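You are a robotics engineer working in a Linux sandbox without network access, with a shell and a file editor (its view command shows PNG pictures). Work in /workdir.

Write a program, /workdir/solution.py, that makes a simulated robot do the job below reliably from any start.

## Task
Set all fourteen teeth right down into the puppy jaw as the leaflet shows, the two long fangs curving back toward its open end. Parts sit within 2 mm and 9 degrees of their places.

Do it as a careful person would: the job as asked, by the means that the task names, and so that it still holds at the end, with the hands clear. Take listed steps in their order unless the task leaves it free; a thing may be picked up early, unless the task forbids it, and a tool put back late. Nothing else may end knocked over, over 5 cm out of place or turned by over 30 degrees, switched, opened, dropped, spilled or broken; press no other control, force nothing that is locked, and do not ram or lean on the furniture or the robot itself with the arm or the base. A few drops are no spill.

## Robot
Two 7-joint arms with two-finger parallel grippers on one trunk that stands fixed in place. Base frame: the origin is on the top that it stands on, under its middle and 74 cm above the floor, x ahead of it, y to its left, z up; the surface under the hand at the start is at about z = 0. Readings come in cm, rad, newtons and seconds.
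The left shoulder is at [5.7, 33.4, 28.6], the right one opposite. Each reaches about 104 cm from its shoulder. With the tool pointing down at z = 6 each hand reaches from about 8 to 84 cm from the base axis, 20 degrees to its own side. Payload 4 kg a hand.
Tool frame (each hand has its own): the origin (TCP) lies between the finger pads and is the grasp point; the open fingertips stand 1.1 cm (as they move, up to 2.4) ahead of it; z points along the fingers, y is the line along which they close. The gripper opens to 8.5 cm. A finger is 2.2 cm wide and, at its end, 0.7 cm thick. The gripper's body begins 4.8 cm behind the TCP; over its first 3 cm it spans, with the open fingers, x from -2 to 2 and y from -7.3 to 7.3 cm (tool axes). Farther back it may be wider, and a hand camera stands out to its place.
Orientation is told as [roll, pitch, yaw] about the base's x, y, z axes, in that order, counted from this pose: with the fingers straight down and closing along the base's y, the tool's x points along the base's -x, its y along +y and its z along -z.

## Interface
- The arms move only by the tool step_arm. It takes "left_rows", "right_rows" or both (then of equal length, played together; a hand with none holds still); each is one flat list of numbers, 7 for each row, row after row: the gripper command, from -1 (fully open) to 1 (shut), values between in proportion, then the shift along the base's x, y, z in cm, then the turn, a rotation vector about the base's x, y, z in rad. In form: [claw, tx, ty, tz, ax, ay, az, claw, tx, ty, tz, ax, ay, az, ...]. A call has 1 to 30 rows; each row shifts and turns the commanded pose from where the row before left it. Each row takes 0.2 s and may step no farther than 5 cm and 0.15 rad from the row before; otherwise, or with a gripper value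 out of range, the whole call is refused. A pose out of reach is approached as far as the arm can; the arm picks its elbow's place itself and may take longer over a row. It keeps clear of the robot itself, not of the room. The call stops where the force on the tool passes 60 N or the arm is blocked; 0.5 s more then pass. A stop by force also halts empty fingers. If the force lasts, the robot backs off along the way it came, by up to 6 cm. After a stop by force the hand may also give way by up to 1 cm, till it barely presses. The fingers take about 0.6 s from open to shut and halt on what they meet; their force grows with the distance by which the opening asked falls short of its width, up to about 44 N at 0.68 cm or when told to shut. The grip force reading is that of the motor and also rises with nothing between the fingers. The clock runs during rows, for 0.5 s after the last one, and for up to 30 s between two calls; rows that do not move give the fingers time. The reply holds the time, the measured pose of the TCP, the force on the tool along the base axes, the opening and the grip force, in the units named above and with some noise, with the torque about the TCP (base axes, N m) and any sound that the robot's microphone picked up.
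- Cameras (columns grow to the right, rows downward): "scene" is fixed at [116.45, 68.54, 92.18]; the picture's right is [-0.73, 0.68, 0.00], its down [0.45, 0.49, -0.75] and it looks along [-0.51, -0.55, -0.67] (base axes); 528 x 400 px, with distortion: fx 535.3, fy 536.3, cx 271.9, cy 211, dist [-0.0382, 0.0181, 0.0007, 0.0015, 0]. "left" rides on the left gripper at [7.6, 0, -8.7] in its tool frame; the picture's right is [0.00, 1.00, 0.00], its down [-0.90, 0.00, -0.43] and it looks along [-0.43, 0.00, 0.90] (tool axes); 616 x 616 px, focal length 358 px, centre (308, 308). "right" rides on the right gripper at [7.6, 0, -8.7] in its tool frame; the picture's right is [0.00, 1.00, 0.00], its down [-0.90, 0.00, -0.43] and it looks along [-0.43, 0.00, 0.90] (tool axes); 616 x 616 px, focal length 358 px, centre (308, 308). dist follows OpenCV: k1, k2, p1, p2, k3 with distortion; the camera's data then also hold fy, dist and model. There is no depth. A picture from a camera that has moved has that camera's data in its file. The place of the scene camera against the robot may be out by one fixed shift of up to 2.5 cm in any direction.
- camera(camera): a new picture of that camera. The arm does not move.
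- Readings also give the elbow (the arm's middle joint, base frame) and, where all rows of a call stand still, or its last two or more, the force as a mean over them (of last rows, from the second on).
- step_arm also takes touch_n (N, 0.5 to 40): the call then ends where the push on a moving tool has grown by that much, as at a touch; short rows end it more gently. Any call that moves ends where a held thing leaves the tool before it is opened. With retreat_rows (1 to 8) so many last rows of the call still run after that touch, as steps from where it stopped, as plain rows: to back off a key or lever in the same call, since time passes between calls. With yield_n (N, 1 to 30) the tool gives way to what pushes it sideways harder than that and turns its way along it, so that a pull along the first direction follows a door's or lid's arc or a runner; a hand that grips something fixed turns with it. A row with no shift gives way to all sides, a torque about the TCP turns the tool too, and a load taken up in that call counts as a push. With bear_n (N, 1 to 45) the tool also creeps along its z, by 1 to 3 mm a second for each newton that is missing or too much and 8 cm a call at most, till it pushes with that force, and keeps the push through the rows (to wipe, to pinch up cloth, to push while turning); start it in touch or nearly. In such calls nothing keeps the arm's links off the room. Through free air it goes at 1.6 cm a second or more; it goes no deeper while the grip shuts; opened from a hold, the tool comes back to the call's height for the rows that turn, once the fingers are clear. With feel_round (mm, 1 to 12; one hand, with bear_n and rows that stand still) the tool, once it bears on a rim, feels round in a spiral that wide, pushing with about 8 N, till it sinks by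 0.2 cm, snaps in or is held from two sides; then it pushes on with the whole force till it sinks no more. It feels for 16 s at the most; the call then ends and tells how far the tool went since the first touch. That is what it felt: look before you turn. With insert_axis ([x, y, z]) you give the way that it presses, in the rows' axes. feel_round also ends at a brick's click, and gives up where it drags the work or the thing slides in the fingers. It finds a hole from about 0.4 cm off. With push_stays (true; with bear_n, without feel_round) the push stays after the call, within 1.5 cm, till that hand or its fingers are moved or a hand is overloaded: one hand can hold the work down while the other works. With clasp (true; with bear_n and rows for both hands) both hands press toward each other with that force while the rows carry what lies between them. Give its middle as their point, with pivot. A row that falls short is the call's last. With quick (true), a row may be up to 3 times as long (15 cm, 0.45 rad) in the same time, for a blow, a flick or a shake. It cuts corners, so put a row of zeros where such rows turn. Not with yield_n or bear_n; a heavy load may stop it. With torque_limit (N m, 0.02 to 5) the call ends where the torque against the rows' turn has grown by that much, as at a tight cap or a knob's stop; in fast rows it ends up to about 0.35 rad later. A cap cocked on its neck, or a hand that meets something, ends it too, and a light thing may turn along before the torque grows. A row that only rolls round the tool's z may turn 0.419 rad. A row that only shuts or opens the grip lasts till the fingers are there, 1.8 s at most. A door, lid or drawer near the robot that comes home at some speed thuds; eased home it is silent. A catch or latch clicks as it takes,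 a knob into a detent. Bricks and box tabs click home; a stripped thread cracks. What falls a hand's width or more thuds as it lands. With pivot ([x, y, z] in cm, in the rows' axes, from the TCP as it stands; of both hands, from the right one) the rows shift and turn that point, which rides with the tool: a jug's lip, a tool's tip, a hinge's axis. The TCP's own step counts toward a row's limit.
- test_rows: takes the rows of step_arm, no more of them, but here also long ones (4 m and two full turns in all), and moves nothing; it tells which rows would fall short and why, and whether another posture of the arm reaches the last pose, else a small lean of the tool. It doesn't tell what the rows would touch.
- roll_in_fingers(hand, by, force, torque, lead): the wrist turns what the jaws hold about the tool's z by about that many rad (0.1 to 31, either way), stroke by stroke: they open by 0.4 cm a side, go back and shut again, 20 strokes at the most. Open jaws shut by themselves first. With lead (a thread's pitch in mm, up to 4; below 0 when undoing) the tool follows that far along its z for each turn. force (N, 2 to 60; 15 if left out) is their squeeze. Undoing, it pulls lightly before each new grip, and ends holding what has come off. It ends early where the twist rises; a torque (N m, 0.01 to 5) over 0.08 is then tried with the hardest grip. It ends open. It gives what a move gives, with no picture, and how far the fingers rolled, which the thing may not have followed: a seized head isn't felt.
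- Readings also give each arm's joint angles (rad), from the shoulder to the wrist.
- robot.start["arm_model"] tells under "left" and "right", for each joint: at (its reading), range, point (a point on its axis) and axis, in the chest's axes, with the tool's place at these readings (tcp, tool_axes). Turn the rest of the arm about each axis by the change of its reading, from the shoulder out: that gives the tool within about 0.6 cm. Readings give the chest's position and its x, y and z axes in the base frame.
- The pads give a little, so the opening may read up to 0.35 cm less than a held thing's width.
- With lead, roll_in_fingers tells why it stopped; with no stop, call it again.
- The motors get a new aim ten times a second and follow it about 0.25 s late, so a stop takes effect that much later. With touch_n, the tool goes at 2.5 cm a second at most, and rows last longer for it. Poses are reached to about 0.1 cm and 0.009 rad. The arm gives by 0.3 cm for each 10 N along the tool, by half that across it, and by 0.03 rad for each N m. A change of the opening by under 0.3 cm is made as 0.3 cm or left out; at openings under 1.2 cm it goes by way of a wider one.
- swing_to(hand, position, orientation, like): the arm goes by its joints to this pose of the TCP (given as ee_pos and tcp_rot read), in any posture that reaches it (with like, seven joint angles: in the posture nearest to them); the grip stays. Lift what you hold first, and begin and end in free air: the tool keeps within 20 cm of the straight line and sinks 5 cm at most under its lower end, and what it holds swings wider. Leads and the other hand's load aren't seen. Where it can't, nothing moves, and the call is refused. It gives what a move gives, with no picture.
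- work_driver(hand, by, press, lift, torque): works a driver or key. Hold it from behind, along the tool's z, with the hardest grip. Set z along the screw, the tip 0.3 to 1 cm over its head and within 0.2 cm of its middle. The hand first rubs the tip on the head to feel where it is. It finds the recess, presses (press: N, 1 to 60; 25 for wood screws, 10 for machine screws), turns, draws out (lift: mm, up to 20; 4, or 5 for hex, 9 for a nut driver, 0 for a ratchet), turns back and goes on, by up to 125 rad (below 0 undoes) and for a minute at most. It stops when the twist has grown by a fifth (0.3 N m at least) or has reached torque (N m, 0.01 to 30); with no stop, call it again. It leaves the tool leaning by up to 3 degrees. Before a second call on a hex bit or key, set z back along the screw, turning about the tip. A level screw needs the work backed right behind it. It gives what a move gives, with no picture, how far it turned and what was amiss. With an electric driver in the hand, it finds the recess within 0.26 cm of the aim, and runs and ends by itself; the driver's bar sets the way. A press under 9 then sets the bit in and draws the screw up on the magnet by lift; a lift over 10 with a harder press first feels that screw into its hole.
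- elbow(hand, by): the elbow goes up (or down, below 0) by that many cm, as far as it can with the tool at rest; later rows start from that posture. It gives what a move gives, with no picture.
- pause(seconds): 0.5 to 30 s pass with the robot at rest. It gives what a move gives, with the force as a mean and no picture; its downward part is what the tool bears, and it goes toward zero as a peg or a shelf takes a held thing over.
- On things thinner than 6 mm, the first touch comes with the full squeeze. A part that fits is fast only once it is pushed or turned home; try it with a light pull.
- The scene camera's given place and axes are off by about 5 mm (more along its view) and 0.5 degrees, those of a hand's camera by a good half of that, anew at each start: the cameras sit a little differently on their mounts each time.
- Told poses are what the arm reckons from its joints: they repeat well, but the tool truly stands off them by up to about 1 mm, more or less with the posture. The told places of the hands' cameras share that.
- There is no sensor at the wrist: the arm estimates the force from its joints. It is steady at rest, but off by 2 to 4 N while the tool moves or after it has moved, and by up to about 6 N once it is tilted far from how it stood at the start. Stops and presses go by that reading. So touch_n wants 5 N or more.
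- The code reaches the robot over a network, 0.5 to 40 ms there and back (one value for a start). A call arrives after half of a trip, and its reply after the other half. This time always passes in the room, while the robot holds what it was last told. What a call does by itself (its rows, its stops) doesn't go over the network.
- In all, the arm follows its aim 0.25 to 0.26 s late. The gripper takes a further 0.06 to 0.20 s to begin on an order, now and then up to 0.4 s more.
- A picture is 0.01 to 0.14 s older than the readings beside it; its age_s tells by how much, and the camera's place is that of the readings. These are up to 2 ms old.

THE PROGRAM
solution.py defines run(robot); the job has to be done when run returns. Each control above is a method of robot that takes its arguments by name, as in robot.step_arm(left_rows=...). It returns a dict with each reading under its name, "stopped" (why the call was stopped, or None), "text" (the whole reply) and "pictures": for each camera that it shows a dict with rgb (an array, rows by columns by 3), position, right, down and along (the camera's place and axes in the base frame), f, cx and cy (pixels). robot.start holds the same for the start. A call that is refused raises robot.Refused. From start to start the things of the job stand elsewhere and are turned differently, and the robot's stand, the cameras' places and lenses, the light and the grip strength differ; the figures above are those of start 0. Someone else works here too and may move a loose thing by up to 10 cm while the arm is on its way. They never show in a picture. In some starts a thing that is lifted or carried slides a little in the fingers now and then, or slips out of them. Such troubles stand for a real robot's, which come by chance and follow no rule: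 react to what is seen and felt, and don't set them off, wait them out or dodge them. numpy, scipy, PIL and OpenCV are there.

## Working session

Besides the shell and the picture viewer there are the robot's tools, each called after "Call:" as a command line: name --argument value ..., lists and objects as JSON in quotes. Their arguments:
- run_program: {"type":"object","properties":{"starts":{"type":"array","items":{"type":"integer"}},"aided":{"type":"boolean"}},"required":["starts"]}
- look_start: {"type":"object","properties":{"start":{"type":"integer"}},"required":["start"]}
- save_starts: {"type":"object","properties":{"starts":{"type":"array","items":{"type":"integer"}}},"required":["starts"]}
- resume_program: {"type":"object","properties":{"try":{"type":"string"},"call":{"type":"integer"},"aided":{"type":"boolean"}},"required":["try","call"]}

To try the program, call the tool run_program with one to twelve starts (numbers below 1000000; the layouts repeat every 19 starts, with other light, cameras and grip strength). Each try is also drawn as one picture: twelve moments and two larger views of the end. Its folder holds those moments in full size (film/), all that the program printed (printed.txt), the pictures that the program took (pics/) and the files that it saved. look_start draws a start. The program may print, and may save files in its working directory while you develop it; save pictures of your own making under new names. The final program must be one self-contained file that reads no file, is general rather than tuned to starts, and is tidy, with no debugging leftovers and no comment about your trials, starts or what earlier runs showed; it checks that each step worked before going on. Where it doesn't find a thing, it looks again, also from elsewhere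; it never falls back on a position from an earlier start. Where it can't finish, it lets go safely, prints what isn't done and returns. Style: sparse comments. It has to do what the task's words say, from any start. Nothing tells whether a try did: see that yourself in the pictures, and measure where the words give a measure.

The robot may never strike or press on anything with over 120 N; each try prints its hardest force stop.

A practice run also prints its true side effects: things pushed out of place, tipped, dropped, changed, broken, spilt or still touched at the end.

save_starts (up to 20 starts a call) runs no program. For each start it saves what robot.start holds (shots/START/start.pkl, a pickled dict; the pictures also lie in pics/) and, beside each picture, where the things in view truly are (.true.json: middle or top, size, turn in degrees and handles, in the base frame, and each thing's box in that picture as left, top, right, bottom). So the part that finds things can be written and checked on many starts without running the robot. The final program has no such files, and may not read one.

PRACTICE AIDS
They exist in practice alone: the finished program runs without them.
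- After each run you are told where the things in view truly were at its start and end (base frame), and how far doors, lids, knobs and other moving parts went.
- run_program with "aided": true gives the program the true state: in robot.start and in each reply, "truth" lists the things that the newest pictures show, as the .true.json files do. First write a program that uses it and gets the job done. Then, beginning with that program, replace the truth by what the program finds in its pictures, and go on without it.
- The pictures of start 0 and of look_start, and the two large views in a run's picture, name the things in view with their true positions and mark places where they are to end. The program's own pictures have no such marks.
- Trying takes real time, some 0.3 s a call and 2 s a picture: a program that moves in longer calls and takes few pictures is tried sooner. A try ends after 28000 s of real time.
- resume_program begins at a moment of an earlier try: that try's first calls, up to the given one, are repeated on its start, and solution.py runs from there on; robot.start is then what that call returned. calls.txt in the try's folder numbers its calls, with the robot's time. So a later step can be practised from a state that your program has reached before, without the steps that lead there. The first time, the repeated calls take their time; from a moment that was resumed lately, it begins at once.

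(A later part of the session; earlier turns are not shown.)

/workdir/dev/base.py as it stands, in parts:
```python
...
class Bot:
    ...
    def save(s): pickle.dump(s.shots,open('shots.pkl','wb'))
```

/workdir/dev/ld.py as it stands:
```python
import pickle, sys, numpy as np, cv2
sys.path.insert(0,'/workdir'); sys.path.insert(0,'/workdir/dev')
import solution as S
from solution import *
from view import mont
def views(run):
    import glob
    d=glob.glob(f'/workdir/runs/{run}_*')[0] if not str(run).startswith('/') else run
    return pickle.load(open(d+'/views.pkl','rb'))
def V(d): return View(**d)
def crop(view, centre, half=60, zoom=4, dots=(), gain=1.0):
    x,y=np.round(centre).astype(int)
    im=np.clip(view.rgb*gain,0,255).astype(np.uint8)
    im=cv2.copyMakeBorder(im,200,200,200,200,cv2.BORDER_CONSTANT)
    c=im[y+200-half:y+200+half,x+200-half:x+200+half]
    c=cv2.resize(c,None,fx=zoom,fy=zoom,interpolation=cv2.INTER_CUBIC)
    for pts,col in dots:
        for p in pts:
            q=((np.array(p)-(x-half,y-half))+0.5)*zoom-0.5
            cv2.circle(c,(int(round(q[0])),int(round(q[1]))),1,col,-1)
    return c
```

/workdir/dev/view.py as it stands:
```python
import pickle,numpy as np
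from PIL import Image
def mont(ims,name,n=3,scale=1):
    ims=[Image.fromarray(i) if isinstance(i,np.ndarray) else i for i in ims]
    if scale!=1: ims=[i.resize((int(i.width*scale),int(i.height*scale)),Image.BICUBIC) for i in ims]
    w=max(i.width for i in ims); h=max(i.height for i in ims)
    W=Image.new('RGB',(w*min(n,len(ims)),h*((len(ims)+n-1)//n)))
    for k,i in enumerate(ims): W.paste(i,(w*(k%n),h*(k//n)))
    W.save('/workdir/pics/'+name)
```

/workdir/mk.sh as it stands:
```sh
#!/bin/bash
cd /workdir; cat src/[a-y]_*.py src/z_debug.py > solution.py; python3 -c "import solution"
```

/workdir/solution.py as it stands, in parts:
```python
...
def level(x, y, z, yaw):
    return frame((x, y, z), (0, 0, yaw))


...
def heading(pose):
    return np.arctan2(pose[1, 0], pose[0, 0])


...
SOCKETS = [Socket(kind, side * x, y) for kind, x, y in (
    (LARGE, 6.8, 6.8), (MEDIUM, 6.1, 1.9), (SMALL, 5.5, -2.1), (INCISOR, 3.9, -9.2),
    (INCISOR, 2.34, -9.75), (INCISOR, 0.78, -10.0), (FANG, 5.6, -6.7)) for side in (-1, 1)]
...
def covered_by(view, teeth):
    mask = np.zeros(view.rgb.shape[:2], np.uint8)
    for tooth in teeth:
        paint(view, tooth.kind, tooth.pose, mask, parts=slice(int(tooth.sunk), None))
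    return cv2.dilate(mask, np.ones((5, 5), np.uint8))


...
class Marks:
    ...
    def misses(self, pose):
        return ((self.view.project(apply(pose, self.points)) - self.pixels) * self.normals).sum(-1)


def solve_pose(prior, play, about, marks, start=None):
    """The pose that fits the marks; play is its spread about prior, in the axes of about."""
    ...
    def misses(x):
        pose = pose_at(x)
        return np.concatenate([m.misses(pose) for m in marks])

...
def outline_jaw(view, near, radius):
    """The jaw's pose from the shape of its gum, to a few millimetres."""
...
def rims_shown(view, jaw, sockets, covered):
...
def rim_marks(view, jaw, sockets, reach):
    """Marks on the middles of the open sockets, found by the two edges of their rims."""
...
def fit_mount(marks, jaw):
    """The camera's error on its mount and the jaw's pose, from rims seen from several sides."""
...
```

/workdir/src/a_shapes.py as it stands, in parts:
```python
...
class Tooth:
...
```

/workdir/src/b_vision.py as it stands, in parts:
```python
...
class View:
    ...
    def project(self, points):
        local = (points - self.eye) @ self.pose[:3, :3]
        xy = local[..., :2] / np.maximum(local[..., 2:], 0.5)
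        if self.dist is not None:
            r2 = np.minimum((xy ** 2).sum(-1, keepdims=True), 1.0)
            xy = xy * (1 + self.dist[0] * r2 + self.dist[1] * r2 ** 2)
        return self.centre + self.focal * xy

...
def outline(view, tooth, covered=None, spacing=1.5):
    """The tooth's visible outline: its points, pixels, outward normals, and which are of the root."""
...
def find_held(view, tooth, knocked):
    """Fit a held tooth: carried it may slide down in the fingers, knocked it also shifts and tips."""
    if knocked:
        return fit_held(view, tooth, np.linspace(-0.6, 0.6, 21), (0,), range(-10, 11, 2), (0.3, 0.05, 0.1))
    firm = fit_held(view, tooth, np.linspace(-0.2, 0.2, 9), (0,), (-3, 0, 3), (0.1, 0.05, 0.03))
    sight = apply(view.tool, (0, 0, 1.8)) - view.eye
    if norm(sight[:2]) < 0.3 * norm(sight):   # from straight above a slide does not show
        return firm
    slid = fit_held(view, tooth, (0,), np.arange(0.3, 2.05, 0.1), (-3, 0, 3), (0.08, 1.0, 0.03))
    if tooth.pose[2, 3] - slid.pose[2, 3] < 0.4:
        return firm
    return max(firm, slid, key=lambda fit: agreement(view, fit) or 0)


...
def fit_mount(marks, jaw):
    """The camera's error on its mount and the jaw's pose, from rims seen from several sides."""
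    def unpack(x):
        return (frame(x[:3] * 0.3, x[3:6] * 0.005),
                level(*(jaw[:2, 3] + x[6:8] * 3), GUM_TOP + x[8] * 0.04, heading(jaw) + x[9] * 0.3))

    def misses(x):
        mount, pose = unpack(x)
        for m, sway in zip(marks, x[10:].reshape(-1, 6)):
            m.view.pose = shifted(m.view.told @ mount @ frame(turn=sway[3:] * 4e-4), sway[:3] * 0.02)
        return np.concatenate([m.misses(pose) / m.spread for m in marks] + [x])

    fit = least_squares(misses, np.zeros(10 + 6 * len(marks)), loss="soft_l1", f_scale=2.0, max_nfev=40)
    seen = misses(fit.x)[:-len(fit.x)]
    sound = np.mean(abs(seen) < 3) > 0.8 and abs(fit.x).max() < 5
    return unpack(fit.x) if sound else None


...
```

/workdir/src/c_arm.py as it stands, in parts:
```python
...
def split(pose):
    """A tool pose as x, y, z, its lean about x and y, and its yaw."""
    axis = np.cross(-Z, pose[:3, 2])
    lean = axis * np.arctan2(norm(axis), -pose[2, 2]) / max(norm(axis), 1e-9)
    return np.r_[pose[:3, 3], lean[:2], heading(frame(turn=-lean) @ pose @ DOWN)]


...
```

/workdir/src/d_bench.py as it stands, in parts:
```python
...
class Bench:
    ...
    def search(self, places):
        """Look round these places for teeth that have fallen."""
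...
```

```bash
cd /workdir && sed -n 1,32p runs/018_start25/log.txt | cut -c1-220 | grep -v "^tray"; sed -n 1,16p runs/018_start25/trace.txt | cut -c1-200
```

```text
[view 0]
[view 1]
[view 2]
[view 3]
[view 4]
[view 5]
[view 6]
calibrate left [14, 13, 11, 14] (array([-0.27,  0.09,  0.64]), array([-0.39,  0.2 , -0.21]), array([38.79,  4.34,  4.41]), -23.568908916861947)
[view 7]
[view 8]
[view 9]
[view 10]
calibrate right [13, 14, 12, 14] None
TROUBLE the jaw's rims could not be measured
[view 11]
[view 12]
[view 13]
[view 14]
[view 15]
calibrate right [14, 13, 13, 14] (array([ 0.06, -0.11,  0.11]), array([-0.12, -0.18, -0.05]), array([38.97,  4.34,  4.4 ]), -23.421216099696675)
[view 16]
[view 17]
[view 18]
right hand would fall short: row 6, 7, 8, 9 (row 6: the arm would meet the other arm; short by 0.9 cm and 0.192 rad; no clear posture reaches the last pose from here; it does with the tool turned by [0.192, 0.192, 0.0] r
[view 19]
2 t=1.6 left n=5  [46.92 27.36 26.99  0.   -0.    0.  ] F=[0.2 0.  0.1] w=8.52 q=[-0.33  0.35 -0.64  1.63  0.22  1.23  2.79] 
2 t=3.1 right n=5  [ 43.56 -14.83  29.31   0.    -0.     0.  ] F=[-0.1  0.  -0.1] w=8.52 q=[-0.04  0.35 -0.69  1.56  0.23  1.31  2.47] 
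2 t=7.8 left n=21  [44.02 55.05 34.99  0.   -0.    1.65] F=[ 0.  -1.1 -0.4] w=8.52 q=[-0.67  0.31 -0.2   1.35  0.06  1.48  1.96] 
2 t=12.7 right n=21  [ 43.87 -55.02  35.01   0.01   0.    -1.64] F=[-0.2  3.2  1. ] w=8.52 q=[-0.65  0.31 -0.16  1.35  0.05  1.49  1.98] 
3 t=17.7 left n=21  [36.08  4.74 15.53  0.    0.    0.32] F=[-2.3 -0.7 -0.6] w=8.52 q=[ 0.28  0.52 -0.67  1.83  0.4   0.93  1.69] 
4 t=20.5 left n=11  [38.12  1.33 20.11 -0.    0.    1.56] F=[-1.9  0.4 -0.2] w=8.52 q=[ 0.52  0.47 -0.37  1.64  0.18  1.06  0.64] 
5 t=23.5 left n=12  [39.83  4.83 15.53  0.    0.    2.87] F=[-1.1  0.3  0.4] w=8.52 q=[ 0.67  0.48 -0.03  1.76  0.02  0.91 -0.44] 
6 t=26.3 left n=11  [40.28  8.9  20.09 -0.   -0.   -2.16] F=[-2.2  0.4 -0.5] w=8.52 q=[ 0.81  0.37  0.28  1.77 -0.12  1.01 -1.47] 
8 t=33.0 left n=22  [43.98 54.98 34.97  0.    0.01 -1.37] F=[-0.3 -0.7  1. ] w=8.52 q=[-0.01  0.36  0.77  1.37 -0.24  1.52 -1.01] 
8 t=38.1 right n=23  [36.82  4.52 15.51  0.    0.   -0.17] F=[ 1.5 -1.6  1.2] w=8.52 q=[ 0.47  0.67 -0.67  1.58  0.46  1.05  1.7 ] 
9 t=41.0 right n=11  [38.26  8.5  20.17 -0.    0.   -1.42] F=[ 0.9 -0.1 -0.2] w=8.52 q=[ 0.7   0.63 -0.36  1.36  0.22  1.19  0.64] 
10 t=44.0 right n=12  [40.46  5.03 15.56 -0.    0.   -2.71] F=[-0.8  1.3 -1.6] w=8.52 q=[ 0.81  0.62 -0.03  1.5   0.02  1.02 -0.42] 
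11 t=46.7 right n=11  [41.55  1.3  19.99  0.    0.    2.31] F=[-0.9  1.2 -2. ] w=8.52 q=[ 0.95  0.53  0.29  1.51 -0.16  1.12 -1.46] 
14 t=49.7 right n=5  [41.55  1.37 20.03  0.    0.    2.31] F=[-1.6 -0.1 -0.4] w=8.52 q=[ 0.95  0.53  0.29  1.51 -0.16  1.12 -1.46] 
14 t=55.2 right n=24  [ 44.   -55.01  34.99   0.     0.     1.38] F=[-0.7  0.5  1. ] w=8.52 q=[ 0.01  0.36  0.8   1.37 -0.26  1.52 -0.99] 
15 t=60.5 right n=23  [39.28  4.14 15.51 -0.   -0.    2.34] F=[-2.5  0.3  0.9] w=8.52 q=[ 0.98  0.59  0.23  1.56 -0.14  1.   -1.52] 
```

```bash
cd /workdir/dev && cat > c1.py <<'E'
from ld import *
import solution
np.set_printoptions(precision=2,suppress=True,linewidth=200)
vs=pickle.load(open('/workdir/runs/018_start25/views.pkl','rb'))
jaw=level(38.79,4.34,4.4,np.radians(-23.5))
marks=[]
for i in (7,8,9,10):
    v=V(vs[i]); j=outline_jaw(v,jaw[:2,3],13)
    print(i,j[:3,3],np.degrees(heading(j)))
    m=rim_marks(v,j,rims_shown(v,j,SOCKETS,covered_by(v,[])),0.4); marks.append(m)
    print('  ',abs(m.misses(solve_pose(j,(1,1,1,.01,.01,.1),j,[m]))).reshape(-1,2).max(1))
ls=solution.least_squares
def spy(*a,**k):
    r=ls(*a,**k); print(r.x, r.nfev, r.status); s=a[0](r.x)[:-len(r.x)]; print(np.mean(abs(s)<3), s); return r
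solution.least_squares=spy
print(fit_mount(marks,j))
E
python3 c1.py
```

```text
7 [38.91  4.34  4.4 ] -23.399999999999988
   [0.01 0.02 0.03 0.04 0.03 0.02 0.01 0.03 0.02 0.02 0.02 0.02 0.02]
8 [38.91  4.34  4.4 ] -23.399999999999988
   [0.04 0.04 0.06 0.03 0.07 0.04 0.13 0.11 0.02 0.04 0.06 0.04 0.07 0.07]
9 [38.91  4.34  4.4 ] -23.399999999999988
   [0.04 0.02 0.05 0.   0.03 0.04 0.08 0.02 0.01 0.05 0.05 0.05]
10 [38.91  4.34  4.4 ] -23.399999999999988
   [0.02 0.03 0.02 0.03 0.04 0.05 0.06 0.02 0.01 0.01 0.01 0.03 0.04 0.05]
[ 0.32 -0.24  0.39 -0.09 -0.78  0.43  0.02  0.    0.06 -0.02 -0.21  1.5   0.4   0.55 -0.3   2.21 -0.55 -0.79  0.4  -0.94 -0.11 -5.31 -0.32 -0.48 -1.19 -0.32  0.18  4.48  1.25 -0.    0.21  0.67  0.16
 -1.97] 13 2
1.0 [ 0.62  0.84 -0.6  -0.59  0.78  0.63 -0.34 -0.69  1.15  0.35 -0.21 -0.28  0.02 -0.27 -0.46 -0.31 -0.3  -0.13 -0.29  0.08 -0.38  0.03 -0.39  0.04  0.66 -0.09 -0.54  0.02 -0.78 -1.28 -0.64 -0.11 -0.44
 -0.97  0.09 -0.57 -0.12 -0.63  1.15  0.38 -0.37  0.43  0.37  0.63  0.3   0.26  0.37  0.94  0.5   0.25  0.09  0.68  0.11  0.67  0.92 -1.14  0.47  0.34  0.29 -1.33 -0.09 -0.08 -0.01 -0.77 -0.44 -0.26
  0.21  0.21 -0.12  0.48 -0.3   0.63 -0.53  0.7  -0.46  0.38  0.03  0.72  0.56 -0.76 -0.43  0.6   0.45 -0.36 -1.09  0.69  0.18 -0.51 -1.28  0.38  0.4  -0.52 -0.2  -0.09  0.36 -0.15 -0.06 -0.2   0.41
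 -0.02  0.31  0.03  0.62 -0.07 -0.55  0.34]
None
```

```bash
cd /workdir && sed -i 's/abs(fit.x).max() < 5/abs(fit.x).max() < 8/' src/b_vision.py && ./mk.sh && cd dev && python3 h1.py '018_*' | awk '{print}' | python3 -c "
import sys,re,numpy as np
for l in sys.stdin:
    m=re.search(r'B \[(.*?)\] ([\d.]+) e0 \[(.*?)\]',l)
    if not m: print(l.strip()); continue
    b=np.array(m.group(1).split(),float)
    if abs(b).max()>0.13 or float(m.group(2))<0.62: print(l.rstrip())
"; (time python3 p1.py 5 40) 2>&1 | tail -12
```

```text
/workdir/runs/018_start16
/workdir/runs/018_start20
 52 fan l A [-0.13  0.05  0.09] 0.77 B [-0.13  0.05  0.17] 0.86 e0 [-0.16 -0.06  0.09] in [-0.03  0.02  0.16]
 55 fan r A [-0.04  0.01  0.02] 0.44 B [ 0.01  0.03 -0.04] 0.42 e0 [-0.10  0.11 -0.00] in [ 0.02 -0.05 -0.04]
/workdir/runs/018_start21
 19 lar l A [-0.01 -0.03 -0.00] 0.57 B [-0.02 -0.14  1.54] 0.97 e0 [-0.08 -0.11  1.69] in [ 0.11  0.03 -0.44]
 47 inc l A [-0.16  0.03  0.02] 0.80 B [-0.17  0.03  0.03] 0.83 e0 [-0.06  0.05 -0.04] in [ 0.03  0.01  0.04]
 53 fan l A [-0.16  0.05  0.04] 0.77 B [-0.17  0.05  0.07] 0.79 e0 [-0.23  0.04 -0.05] in None
 88 fan l A [-0.14 -0.00  0.04] 0.70 B [-0.16 -0.01  0.08] 0.71 e0 [-0.32 -0.04  0.10] in [-0.00  0.01 -0.06]
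/workdir/runs/018_start22
 34 inc r A [-0.13 -0.02  0.01] 0.78 B [-0.14 -0.02  0.01] 0.78 e0 [-0.09  0.09 -0.04] in None
 56 inc r A [ 0.17 -0.06  0.02] 0.78 B [ 0.16 -0.06  0.04] 0.78 e0 [ 0.07  0.04  0.11] in [-0.05  0.02  0.17]
 77 fan l A [-0.12  0.01  0.06] 0.85 B [-0.14  0.01  0.11] 0.87 e0 [-0.09 -0.01  0.02] in [-0.05  0.02  0.15]
/workdir/runs/018_start24
/workdir/runs/018_start25
 21 lar r A [-0.00  0.03  0.00] 0.57 B [-0.25  0.05  0.53] 0.66 e0 [-0.11 -0.15  0.27] in [ 0.01  0.02 -0.01]
 57 fan r A [ 0.08  0.05  0.07] 0.78 B [ 0.02  0.03  0.16] 0.80 e0 [ 0.24 -0.14 -0.06] in [-0.23 -0.02 -1.65]
 63 fan r A [ 0.19  0.04  0.05] 0.69 B [ 0.17  0.05  0.09] 0.67 e0 [ 0.16 -0.11  0.00] in [-0.09 -0.03  0.24]
17 17 7 incis X 1s g=0.0 jaw-frame [12.32 -2.91] axis [-0.38 -0.89 -0.26] up [-0.   -0.97 -0.26] tray 12.9
24 11 6 incis X 1s g=1.4 jaw-frame [  7.67 -10.11] axis [-0.33  0.82 -0.47] up [ 0.88  0.   -0.47] tray 5.5
Counter({'210': 17, '10': 11, '0': 10, 'X': 2})

real	0m34.663s
user	0m34.346s
sys	0m0.093s
```

```bash
cd /workdir/dev && cat > h2.py <<'E'
from ld import *
from PIL import Image
ims=[]
for a in sys.argv[1:]:
    run,i=a.split(':'); i=int(i); d='/workdir/runs/'+run
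    vs=pickle.load(open(d+'/views.pkl','rb')); rs=pickle.load(open(d+'/records.pkl','rb'))
    r=[r for r in rs if r['view']==i][0]; v=V(vs[i]); k=SOCKETS[r['socket']].kind
    t=Tooth(k,v.tool@r['held'],False); f=find_held(v,t,r['knocked'])
    c=v.project(f.middle)
    ims+=[crop(v,c,70,3),crop(v,c,70,3,[(outline(v,f,spacing=4)[1],(0,255,0))])]
rows=[np.hstack(ims[i:i+2]) for i in range(0,len(ims),2)]
Image.fromarray(np.vstack(rows)).save('/tmp/h2.png')
E
python3 h2.py 018_start25:21 018_start20:55 018_start25:63
```

```text
(no output)
```

View /tmp/h2.png

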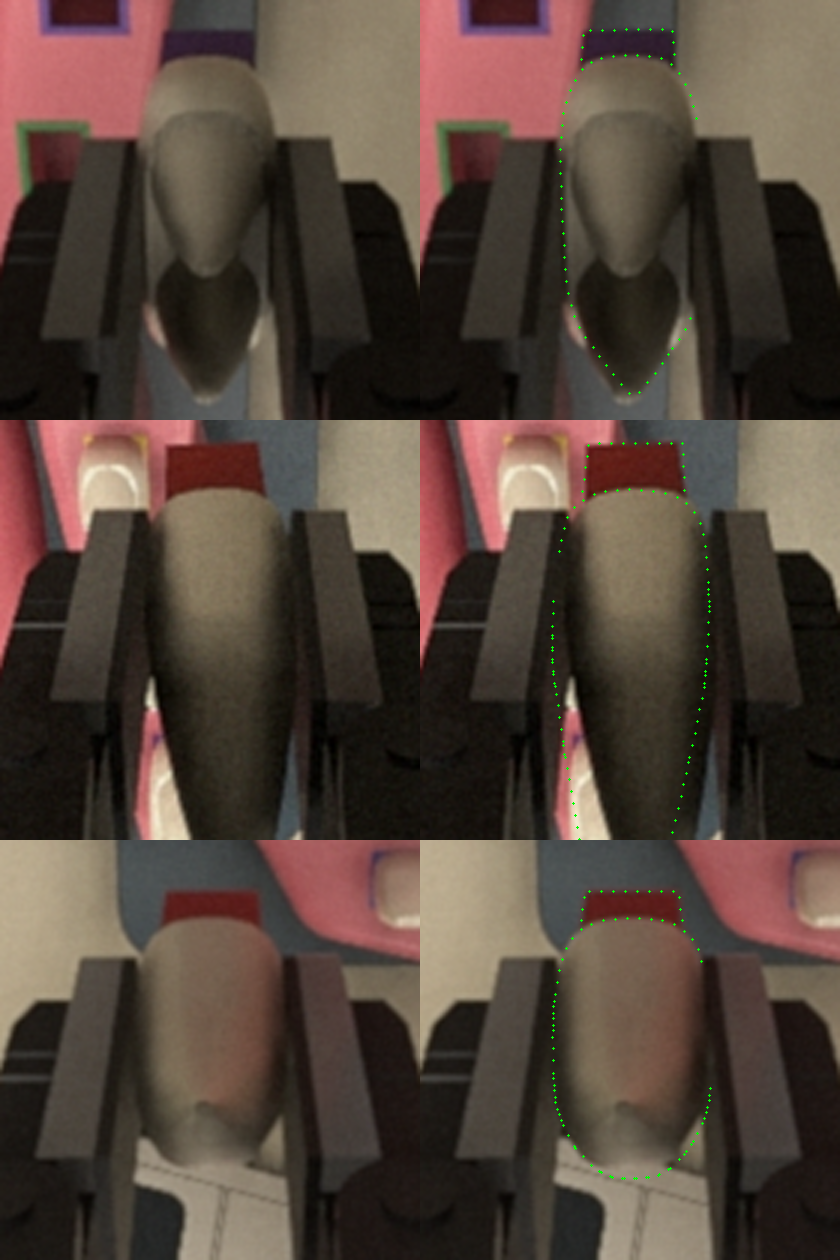

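```bash
cd /workdir && sed -i 's/(-3, 0, 3), (0.08, 1.0, 0.03))/(-3, 0, 3), (0.04, 1.0, 0.03))/' src/b_vision.py && ./mk.sh && grep -n "^DROPS\|^SHOVES\|^INJECT" solution.py
```

```text
1805:INJECT = 0
1821:DROPS = 0
1822:SHOVES = 0
```

Call:
run_program --starts '[25,44,43,21,30,37]' --aided true

```text
start 25: the program ran to its end; ended at 578 s after 427 calls; force stops 0; side effects: none; picture: runs/019_start25/film.png
truly, at the start (base frame, cm): puppy jaw middle [38.8, 4.2, 2.2], turned -24.0 degrees; incisor tooth middle [62.3, -18.4, 2.6], turned 140.0 degrees; incisor tooth middle [48.2, -16.4, 2.6], turned 140.0 degrees; incisor tooth middle [62.5, -8.8, 2.6], turned 140.0 degrees; canine tooth middle [52.7, -20.4, 4.1], turned 140.0 degrees; small cheek tooth middle [67.1, -12.6, 2.6], turned 140.0 degrees; medium cheek tooth middle [53.1, -10.7, 2.8], turned 140.0 degrees; large cheek tooth middle [57.7, -14.5, 2.9], turned 140.0 degrees; incisor tooth middle [30.3, 23.9, 2.6], turned 135.0 degrees; incisor tooth middle [20.8, 22.8, 2.6], turned 135.0 degrees; incisor tooth middle [11.2, 21.6, 2.6], turned 135.0 degrees; canine tooth middle [21.7, 32.2, 4.1], turned 135.0 degrees; small cheek tooth middle [19.8, 13.2, 2.6], turned 135.0 degrees; medium cheek tooth middle [26.1, 28.1, 2.8], turned 135.0 degrees; large cheek tooth middle [16.5, 27.0, 2.9], turned 135.0 degrees; puppy jaw leaflet middle [25.6, -23.8, 13.3], turned 138.0 degrees
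truly, at the end (base frame, cm): puppy jaw middle [38.8, 4.2, 2.2], turned -24.0 degrees; incisor tooth middle [35.5, -5.2, 4.7], turned 157.0 degrees; incisor tooth middle [38.7, -5.6, 4.7], turned 156.0 degrees; incisor tooth middle [37.1, -5.5, 4.7], turned 156.0 degrees; canine tooth middle [41.3, -3.9, 5.8], turned -24.0 degrees; small cheek tooth middle [42.9, 0.2, 4.7], turned 156.0 degrees; medium cheek tooth middle [45.2, 3.7, 4.9], turned 156.0 degrees; large cheek tooth middle [47.7, 7.9, 5.0], turned 156.0 degrees; incisor tooth middle [32.8, -3.7, 4.7], turned 156.0 degrees; incisor tooth middle [34.1, -4.5, 4.7], turned 156.0 degrees; incisor tooth middle [31.5, -2.5, 4.7], turned 157.0 degrees; canine tooth middle [31.0, 0.6, 5.8], turned -24.0 degrees; small cheek tooth middle [32.9, 4.6, 4.7], turned 156.0 degrees; medium cheek tooth middle [33.9, 8.5, 4.9], turned 157.0 degrees; large cheek tooth middle [35.3, 13.3, 5.0], turned 156.0 degrees

start 44: the program ran to its end; ended at 646 s after 707 calls; force stops 0; side effects: none; picture: runs/019_start44/film.png
truly, at the start (base frame, cm): puppy jaw middle [38.8, 4.2, 2.2], turned -24.0 degrees; incisor tooth middle [62.3, -18.4, 2.6], turned 140.0 degrees; incisor tooth middle [48.2, -16.4, 2.6], turned 140.0 degrees; incisor tooth middle [62.5, -8.8, 2.6], turned 140.0 degrees; canine tooth middle [52.7, -20.4, 4.1], turned 140.0 degrees; small cheek tooth middle [67.1, -12.6, 2.6], turned 140.0 degrees; medium cheek tooth middle [53.1, -10.7, 2.8], turned 140.0 degrees; large cheek tooth middle [57.7, -14.5, 2.9], turned 140.0 degrees; incisor tooth middle [30.3, 23.9, 2.6], turned 135.0 degrees; incisor tooth middle [20.8, 22.8, 2.6], turned 135.0 degrees; incisor tooth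 middle [11.2, 21.6, 2.6], turned 135.0 degrees; canine tooth middle [21.7, 32.2, 4.1], turned 135.0 degrees; small cheek tooth middle [19.8, 13.2, 2.6], turned 135.0 degrees; medium cheek tooth middle [26.1, 28.1, 2.8], turned 135.0 degrees; large cheek tooth middle [16.5, 27.0, 2.9], turned 135.0 degrees; puppy jaw parts tray middle [57.7, -14.5, 0.8], turned 140.0 degrees
truly, at the end (base frame, cm): puppy jaw middle [38.7, 4.2, 2.2], turned -24.0 degrees; incisor tooth middle [35.5, -5.1, 4.7], turned 156.0 degrees; incisor tooth middle [38.7, -5.6, 4.7], turned 156.0 degrees; incisor tooth middle [37.0, -5.5, 4.7], turned 156.0 degrees; canine tooth middle [41.4, -3.9, 5.8], turned -24.0 degrees; small cheek tooth middle [42.9, 0.2, 4.7], turned 156.0 degrees; medium cheek tooth middle [45.1, 3.6, 4.9], turned 156.0 degrees; large cheek tooth middle [47.8, 7.8, 5.0], turned 157.0 degrees; incisor tooth middle [34.1, -4.5, 4.7], turned 157.0 degrees; incisor tooth middle [32.8, -3.6, 4.7], turned 156.0 degrees; incisor tooth middle [31.5, -2.5, 4.7], turned 156.0 degrees; canine tooth middle [31.1, 0.5, 5.8], turned -24.0 degrees; small cheek tooth middle [32.9, 4.6, 4.7], turned 158.0 degrees; medium cheek tooth middle [33.9, 8.5, 4.9], turned 157.0 degrees; large cheek tooth middle [35.3, 13.3, 5.0], turned 157.0 degrees

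start 43: the program ran to its end; ended at 525 s after 387 calls; force stops 0; side effects: none; picture: runs/019_start43/film.png
truly, at the start (base frame, cm): puppy jaw middle [60.7, 27.1, 2.2], turned 46.0 degrees; incisor tooth middle [37.8, 5.1, 2.6], turned 35.0 degrees; incisor tooth middle [43.2, 18.1, 2.6], turned 35.0 degrees; incisor tooth middle [47.0, 2.4, 2.6], turned 35.0 degrees; canine tooth middle [38.2, 14.8, 4.1], turned 35.0 degrees; small cheek tooth middle [42.1, -1.0, 2.6], turned 35.0 degrees; medium cheek tooth middle [47.5, 12.0, 2.8], turned 35.0 degrees; large cheek tooth middle [42.6, 8.5, 2.9], turned 35.0 degrees; incisor tooth middle [77.7, 32.9, 2.6], turned 42.0 degrees; incisor tooth middle [77.1, 42.4, 2.6], turned 42.0 degrees; incisor tooth middle [76.5, 52.0, 2.6], turned 42.0 degrees; canine tooth middle [86.5, 41.0, 4.1], turned 42.0 degrees; small cheek tooth middle [67.6, 44.0, 2.6], turned 42.0 degrees; medium cheek tooth middle [82.2, 36.9, 2.8], turned 42.0 degrees; large cheek tooth middle [81.6, 46.5, 2.9], turned 42.0 degrees; puppy jaw leaflet middle [38.6, 49.5, 13.3], turned 40.0 degrees
truly, at the end (base frame, cm): puppy jaw middle [60.7, 27.1, 2.2], turned 46.0 degrees; incisor tooth middle [67.3, 19.7, 4.7], turned 46.0 degrees; incisor tooth middle [64.5, 18.0, 4.7], turned 46.0 degrees; incisor tooth middle [66.0, 18.7, 4.7], turned 46.0 degrees; canine tooth middle [61.4, 18.6, 5.8], turned 46.0 degrees; small cheek tooth middle [58.3, 21.8, 4.7], turned 46.0 degrees; medium cheek tooth middle [55.1, 24.1, 4.9], turned 46.0 degrees; large cheek tooth middle [51.0, 27.0, 5.0], turned 45.0 degrees; incisor tooth middle [68.4, 20.8, 4.7], turned 46.0 degrees; incisor tooth middle [69.2, 22.1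, 4.7], turned 45.0 degrees; incisor tooth middle [69.9, 23.6, 4.7], turned -135.0 degrees; canine tooth middle [69.2, 26.7, 5.8], turned 46.0 degrees; small cheek tooth middle [65.9, 29.7, 4.7], turned 46.0 degrees; medium cheek tooth middle [63.5, 32.9, 4.9], turned 45.0 degrees; large cheek tooth middle [60.5, 36.8, 5.0], turned 45.0 degrees; puppy jaw leaflet middle [38.6, 49.6, 13.3], turned 40.0 degrees

start 21: the program ran to its end; ended at 531 s after 369 calls; force stops 0; side effects: none; picture: runs/019_start21/film.png
truly, at the start (base frame, cm): puppy jaw middle [43.2, 3.3, 2.2], turned 90.0 degrees; incisor tooth middle [46.4, -25.6, 2.6], turned 85.0 degrees; incisor tooth middle [39.9, -13.1, 2.6], turned 85.0 degrees; incisor tooth middle [54.3, -20.3, 2.6], turned 85.0 degrees; canine tooth middle [39.2, -19.0, 4.1], turned 85.0 degrees; small cheek tooth middle [53.8, -26.3, 2.6], turned 85.0 degrees; medium cheek tooth middle [47.4, -13.7, 2.8], turned 85.0 degrees; large cheek tooth middle [46.9, -19.7, 2.9], turned 85.0 degrees; incisor tooth middle [53.8, 29.7, 2.6], turned 93.0 degrees; incisor tooth middle [46.0, 35.3, 2.6], turned 93.0 degrees; incisor tooth middle [38.2, 40.9, 2.6], turned 93.0 degrees; canine tooth middle [53.0, 41.6, 4.1], turned 93.0 degrees; small cheek tooth middle [38.8, 28.9, 2.6], turned 93.0 degrees; medium cheek tooth middle [53.5, 35.6, 2.8], turned 93.0 degrees; large cheek tooth middle [45.7, 41.2, 2.9], turned 93.0 degrees; puppy jaw parts tray middle [46.0, 35.3, 0.8], turned 93.0 degrees
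truly, at the end (base frame, cm): puppy jaw middle [43.2, 3.3, 2.2], turned 90.0 degrees; incisor tooth middle [53.1, 2.5, 4.7], turned 89.0 degrees; incisor tooth middle [52.4, -0.5, 4.7], turned 90.0 degrees; incisor tooth middle [52.9, 1.0, 4.7], turned 89.0 degrees; canine tooth middle [49.7, -2.3, 5.8], turned 90.0 degrees; small cheek tooth middle [45.3, -2.2, 4.7], turned 90.0 degrees; medium cheek tooth middle [41.2, -2.9, 4.9], turned 90.0 degrees; large cheek tooth middle [36.4, -3.6, 5.0], turned 90.0 degrees; incisor tooth middle [53.1, 4.1, 4.7], turned 90.0 degrees; incisor tooth middle [52.9, 5.7, 4.7], turned 90.0 degrees; incisor tooth middle [52.3, 7.2, 4.7], turned 90.0 degrees; canine tooth middle [49.6, 8.9, 5.8], turned 90.0 degrees; small cheek tooth middle [45.2, 8.8, 4.7], turned 90.0 degrees; medium cheek tooth middle [41.2, 9.4, 4.9], turned 90.0 degrees; large cheek tooth middle [36.3, 10.1, 5.0], turned 91.0 degrees; teal t-shirt middle [46.6, -54.6, 4.6], its own corners (two of the hem, then the upper outer ends) [[50.9, -44.8, 0.2], [49.0, -48.0, 0.1], [42.6, -45.0, 3.0], [44.1, -45.0, 0.4]], the middle of its top edge [44.5, -60.5, 7.9], 13% lying open

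start 30: the program ran to its end; ended at 535 s after 370 calls; force stops 0; side effects: none; picture: runs/019_start30/film.png
truly, at the start (base frame, cm): puppy jaw middle [53.9, 6.2, 2.2], turned -84.0 degrees; incisor tooth middle [48.8, -23.7, 2.6], turned 95.0 degrees; incisor tooth middle [40.2, -12.5, 2.6], turned 95.0 degrees; incisor tooth middle [55.7, -17.0, 2.6], turned 95.0 degrees; canine tooth middle [40.6, -18.5, 4.1], turned 95.0 degrees; small cheek tooth middle [56.3, -23.0, 2.6], turned 95.0 degrees; medium cheek tooth middle [47.7, -11.8, 2.8], turned 95.0 degrees; large cheek tooth middle [48.3, -17.7, 2.9], turned 95.0 degrees; incisor tooth middle [57.4, 30.4, 2.6], turned 109.0 degrees; incisor tooth middle [48.4, 33.7, 2.6], turned 109.0 degrees; incisor tooth middle [39.3, 37.0, 2.6], turned 109.0 degrees; canine tooth middle [53.4, 41.7, 4.1], turned 109.0 degrees; small cheek tooth middle [43.2, 25.6, 2.6], turned 109.0 degrees; medium cheek tooth middle [55.5, 36.1, 2.8], turned 109.0 degrees; large cheek tooth middle [46.4, 39.4, 2.9], turned 109.0 degrees; puppy jaw parts tray middle [48.3, -17.7, 0.8], turned 95.0 degrees
truly, at the end (base frame, cm): puppy jaw middle [53.9, 6.2, 2.2], turned -84.0 degrees; incisor tooth middle [44.2, 4.5, 4.7], turned 96.0 degrees; incisor tooth middle [45.2, 1.5, 4.7], turned 96.0 degrees; incisor tooth middle [44.5, 2.9, 4.7], turned 95.0 degrees; canine tooth middle [48.1, 0.0, 5.8], turned -84.0 degrees; small cheek tooth middle [52.5, 0.6, 4.7], turned 96.0 degrees; medium cheek tooth middle [56.5, 0.3, 4.9], turned 95.0 degrees; large cheek tooth middle [61.5, 0.1, 5.0], turned 95.0 degrees; incisor tooth middle [44.0, 6.0, 4.7], turned 96.0 degrees; incisor tooth middle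 [44.1, 7.6, 4.7], turned 95.0 degrees; incisor tooth middle [44.5, 9.2, 4.7], turned 96.0 degrees; canine tooth middle [47.0, 11.1, 5.8], turned -84.0 degrees; small cheek tooth middle [51.4, 11.5, 4.7], turned 95.0 degrees; medium cheek tooth middle [55.4, 12.5, 4.9], turned 95.0 degrees; large cheek tooth middle [60.2, 13.7, 5.0], turned 95.0 degrees; teal t-shirt middle [46.6, -54.6, 4.6], its own corners (two of the hem, then the upper outer ends) [[50.9, -44.8, 0.2], [49.0, -48.0, 0.1], [42.6, -45.0, 3.0], [44.1, -45.0, 0.4]], the middle of its top edge [44.5, -60.5, 7.9], 13% lying open

start 37: the program ran to its end; ended at 534 s after 369 calls; force stops 0; side effects: none; picture: runs/019_start37/film.png
truly, at the start (base frame, cm): puppy jaw middle [45.3, 6.7, 2.2], turned 81.0 degrees; incisor tooth middle [44.9, -25.6, 2.6], turned 89.0 degrees; incisor tooth middle [37.6, -13.4, 2.6], turned 89.0 degrees; incisor tooth middle [52.5, -19.7, 2.6], turned 89.0 degrees; canine tooth middle [37.3, -19.4, 4.1], turned 89.0 degrees; small cheek tooth middle [52.4, -25.7, 2.6], turned 89.0 degrees; medium cheek tooth middle [45.1, -13.6, 2.8], turned 89.0 degrees; large cheek tooth middle [45.0, -19.6, 2.9], turned 89.0 degrees; incisor tooth middle [54.5, 30.4, 2.6], turned 93.0 degrees; incisor tooth middle [46.7, 36.0, 2.6], turned 93.0 degrees; incisor tooth middle [38.9, 41.6, 2.6], turned 93.0 degrees; canine tooth middle [53.7, 42.4, 4.1], turned 93.0 degrees; small cheek tooth middle [39.6, 29.6, 2.6], turned 93.0 degrees; medium cheek tooth middle [54.2, 36.4, 2.8], turned 93.0 degrees; large cheek tooth middle [46.4, 42.0, 2.9], turned 93.0 degrees; puppy jaw parts tray middle [45.0, -19.6, 0.8], turned 89.0 degrees
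truly, at the end (base frame, cm): puppy jaw middle [45.3, 6.7, 2.2], turned 81.0 degrees; incisor tooth middle [54.9, 4.4, 4.7], turned 81.0 degrees; incisor tooth middle [53.7, 1.5, 4.7], turned 81.0 degrees; incisor tooth middle [54.5, 2.9, 4.7], turned 81.0 degrees; canine tooth middle [50.8, 0.2, 5.8], turned 81.0 degrees; small cheek tooth middle [46.4, 1.0, 4.7], turned 81.0 degrees; medium cheek tooth middle [42.4, 1.0, 4.9], turned 81.0 degrees; large cheek tooth middle [37.4, 1.1, 5.0], turned 81.0 degrees; incisor tooth middle [55.2, 6.0, 4.7], turned 81.0 degrees; incisor tooth middle [55.2, 7.5, 4.7], turned 80.0 degrees; incisor tooth middle [54.9, 9.1, 4.7], turned 81.0 degrees; canine tooth middle [52.5, 11.2, 5.8], turned 80.0 degrees; small cheek tooth middle [48.1, 11.8, 4.7], turned 81.0 degrees; medium cheek tooth middle [44.2, 13.0, 4.9], turned 80.0 degrees; large cheek tooth middle [39.5, 14.5, 5.0], turned 81.0 degrees; teal t-shirt middle [46.6, -54.6, 4.6], its own corners (two of the hem, then the upper outer ends) [[50.9, -44.8, 0.2], [49.0, -48.0, 0.1], [42.6, -45.0, 3.0], [44.1, -45.0, 0.4]], the middle of its top edge [44.5, -60.5, 7.9], 13% lying open
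```

```bash
cd /workdir && python3 dev/tab.py '019_*' | cut -c1-420; grep -c "short" runs/019_start44/log.txt; grep "short" runs/019_start44/log.txt | cut -c1-260 | awk 'NR%40==1'; grep "short" runs/019_start25/log.txt | cut -c1-260 | awk 'NR%10==1'
```

```text
== 019_start21 14 tray, margin 0.13 14 seated; final 14 (4.0, 0.79, 0.06, 0.92) ['cpu 21 s, 61 views'] 
== 019_start25 14 tray, margin 0.09 14 seated; final 14 (4.0, 0.7, 0.08, 0.39) ['cpu 26 s, 76 views'] 
  first: TROUBLE the jaw's rims could not be measured
  lar 23 24 25 1.68 [-0.12 0.01 0.1 ] [ 0.21 -1.69 0.13] 0.75 T [-0.11 0.07 0.07] in [-0.03 -0.05 0.03] seat -0.02 0.70 1.00   
  inc 47 48 49 50 51 1.20 [-0.04 0. 0.06] [ 1.79 -1.77 -0.33] 0.75 T [-0.1 -0.02 0.01] in [ 0.01 -0.03 -0.01] seat -0.00 0.61 0.91   
  inc 55 56 57 58 59 1.20 [-0.04 0.09 0.06] [-0.06 -1.25 -0.11] 0.70 T [-0.09 -0.01 0.08] in [ 0.03 -0.04 -0.02] seat 0.04 0.64 0.74   
  fan 69 70 71 72 73 1.85 [0.01 0.18 0.53] [-0.55 0.2 -0.65] 0.80 T [-0.07 0.12 0.45] in [-0.03 -0.09 -0.37] seat -0.11 0.97 0.48   
== 019_start30 14 tray, margin 0.13 14 seated; final 14 (4.0, 0.76, 0.07, 0.52) ['cpu 22 s, 61 views'] 
== 019_start37 14 tray, margin 0.16 14 seated; final 14 (4.0, 0.87, 0.07, 0.95) ['cpu 22 s, 61 views'] 
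== 019_start43 14 tray, margin 0.1 14 seated; final 14 (4.0, 0.82, 0.06, 0.95) ['cpu 18 s, 61 views'] 
  fan 50 51 52 53 54 1.85 [-0.2 -0.02 -0.11] [-0.34 -2.99 0.13] 0.72 1.85 [-0.1 0.01 -0.09] [ 0.33 -1.72 -0.69] 0.69 1.85 [-0.11 0.05 -0.04] [-0.35 -1.65 -0.41] 0.68 1.85 [0.28 0.07 0.21] [0.16 5.41 0.24] 0.66 1.85 [-0.01 0.04 -0.02] [ 0.1 -0.07 0.42] 0.69 T [-0.02 0.06 -0.04] [ 0.03 0.06 -0.11] [ 0.05 0.01 -0.06] [ 0.1 0.17 -0.09] [ 0.1 0.15 -0.14] in [0.02 0.05 1.94] [0. 0.06 2.05] [ 0.09 -0.05 2.01] [-0.12 0.02 1.
== 019_start44 15 tray, margin 0.16 13 seated; final 14 (4.0, 0.71, 0.09, 0.72) ['cpu 29 s, 83 views'] 
  med 21 22 23 1.49 [ 0.06 -0.03 -0.02] [-1.06 -0.38 -0.7 ] 0.48 T [ 0.03 -0.01 -0. ] in [ 0.02 -0.03 0.01] seat 0.09 0.90 1.00   
  sma 27 28 29 1.35 [0.07 0.01 0.02] [-2.1 -0.41 0.22] 0.89 T [ 0.17 -0.01 -0.01] in [-0.01 -0.01 0.01] seat 0.23 0.71 1.00   
  inc 42 43 44 45 46 1.19 [-0.08 0.05 0.03] [-0.58 -0.58 0.13] 0.74 T [ 0.1 -0. 0.15] in [ 0.05 0. -0.08] seat 0.06 0.64 0.61   
  inc 50 51 52 53 54 1.25 [-0.15 0.12 0.02] [-2.64 -1.52 0.26] 0.73 T [0.12 0. 0.07] in [ 0.07 0.03 -0.04] seat 0.03 0.64 0.72   
  fan 61 62 63 64 65 1.88 [-0.05 -0.15 -0.03] [0.62 0.05 0.03] 0.50 T [ 0.25 -0.09 -0.02] in [0.02 0.05 0.07] seat    
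  fan 69 70 71 72 73  T  in  seat   TROUBLE the right arm did not get there: out of reach TROUBLE putting back no place for the fang TROUBLE the right arm did not get out of the way 
260
right hand would fall short: row 10, 11, 12, 13, 14 (row 10: the arm would meet the robot's body; short by 2.7 cm and 0.0 rad; another posture of the arm reaches the last pose)
right hand would fall short: row 1, 2, 3, 4 (row 1: the arm would meet the other arm; short by 0.7 cm and 0.0 rad; another posture of the arm reaches the last pose)
right hand would fall short: row 1, 2, 3, 4 (row 1: the arm would meet the other arm; short by 0.7 cm and 0.0 rad; another posture of the arm reaches the last pose)
right hand would fall short: row 1, 2, 3 (row 1: the arm would meet the other arm; short by 0.7 cm and 0.0 rad; another posture of the arm reaches the last pose)
right hand would fall short: row 1, 2, 3 (row 1: the arm would meet the other arm; short by 0.7 cm and 0.0 rad; another posture of the arm reaches the last pose)
right hand would fall short: row 1, 2, 3 (row 1: the arm would meet the other arm; short by 0.7 cm and 0.0 rad; another posture of the arm reaches the last pose)
right hand would fall short: row 1, 2, 3 (row 1: the arm would meet the other arm; short by 0.7 cm and 0.0 rad; another posture of the arm reaches the last pose)
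right hand would fall short: row 6, 7, 8, 9 (row 6: the arm would meet the other arm; short by 0.6 cm and 0.122 rad; no clear posture reaches the last pose from here; it does with the tool turned by [0.192, 0.192, 0.0] rad about the base axes)
right hand would fall short: row 6, 7, 8, 9, 10, 11, 12, 13, 14, 15 (row 6: the arm would meet the robot's body; short by 0.4 cm and 0.035 rad; another posture of the arm reaches the last pose)
```

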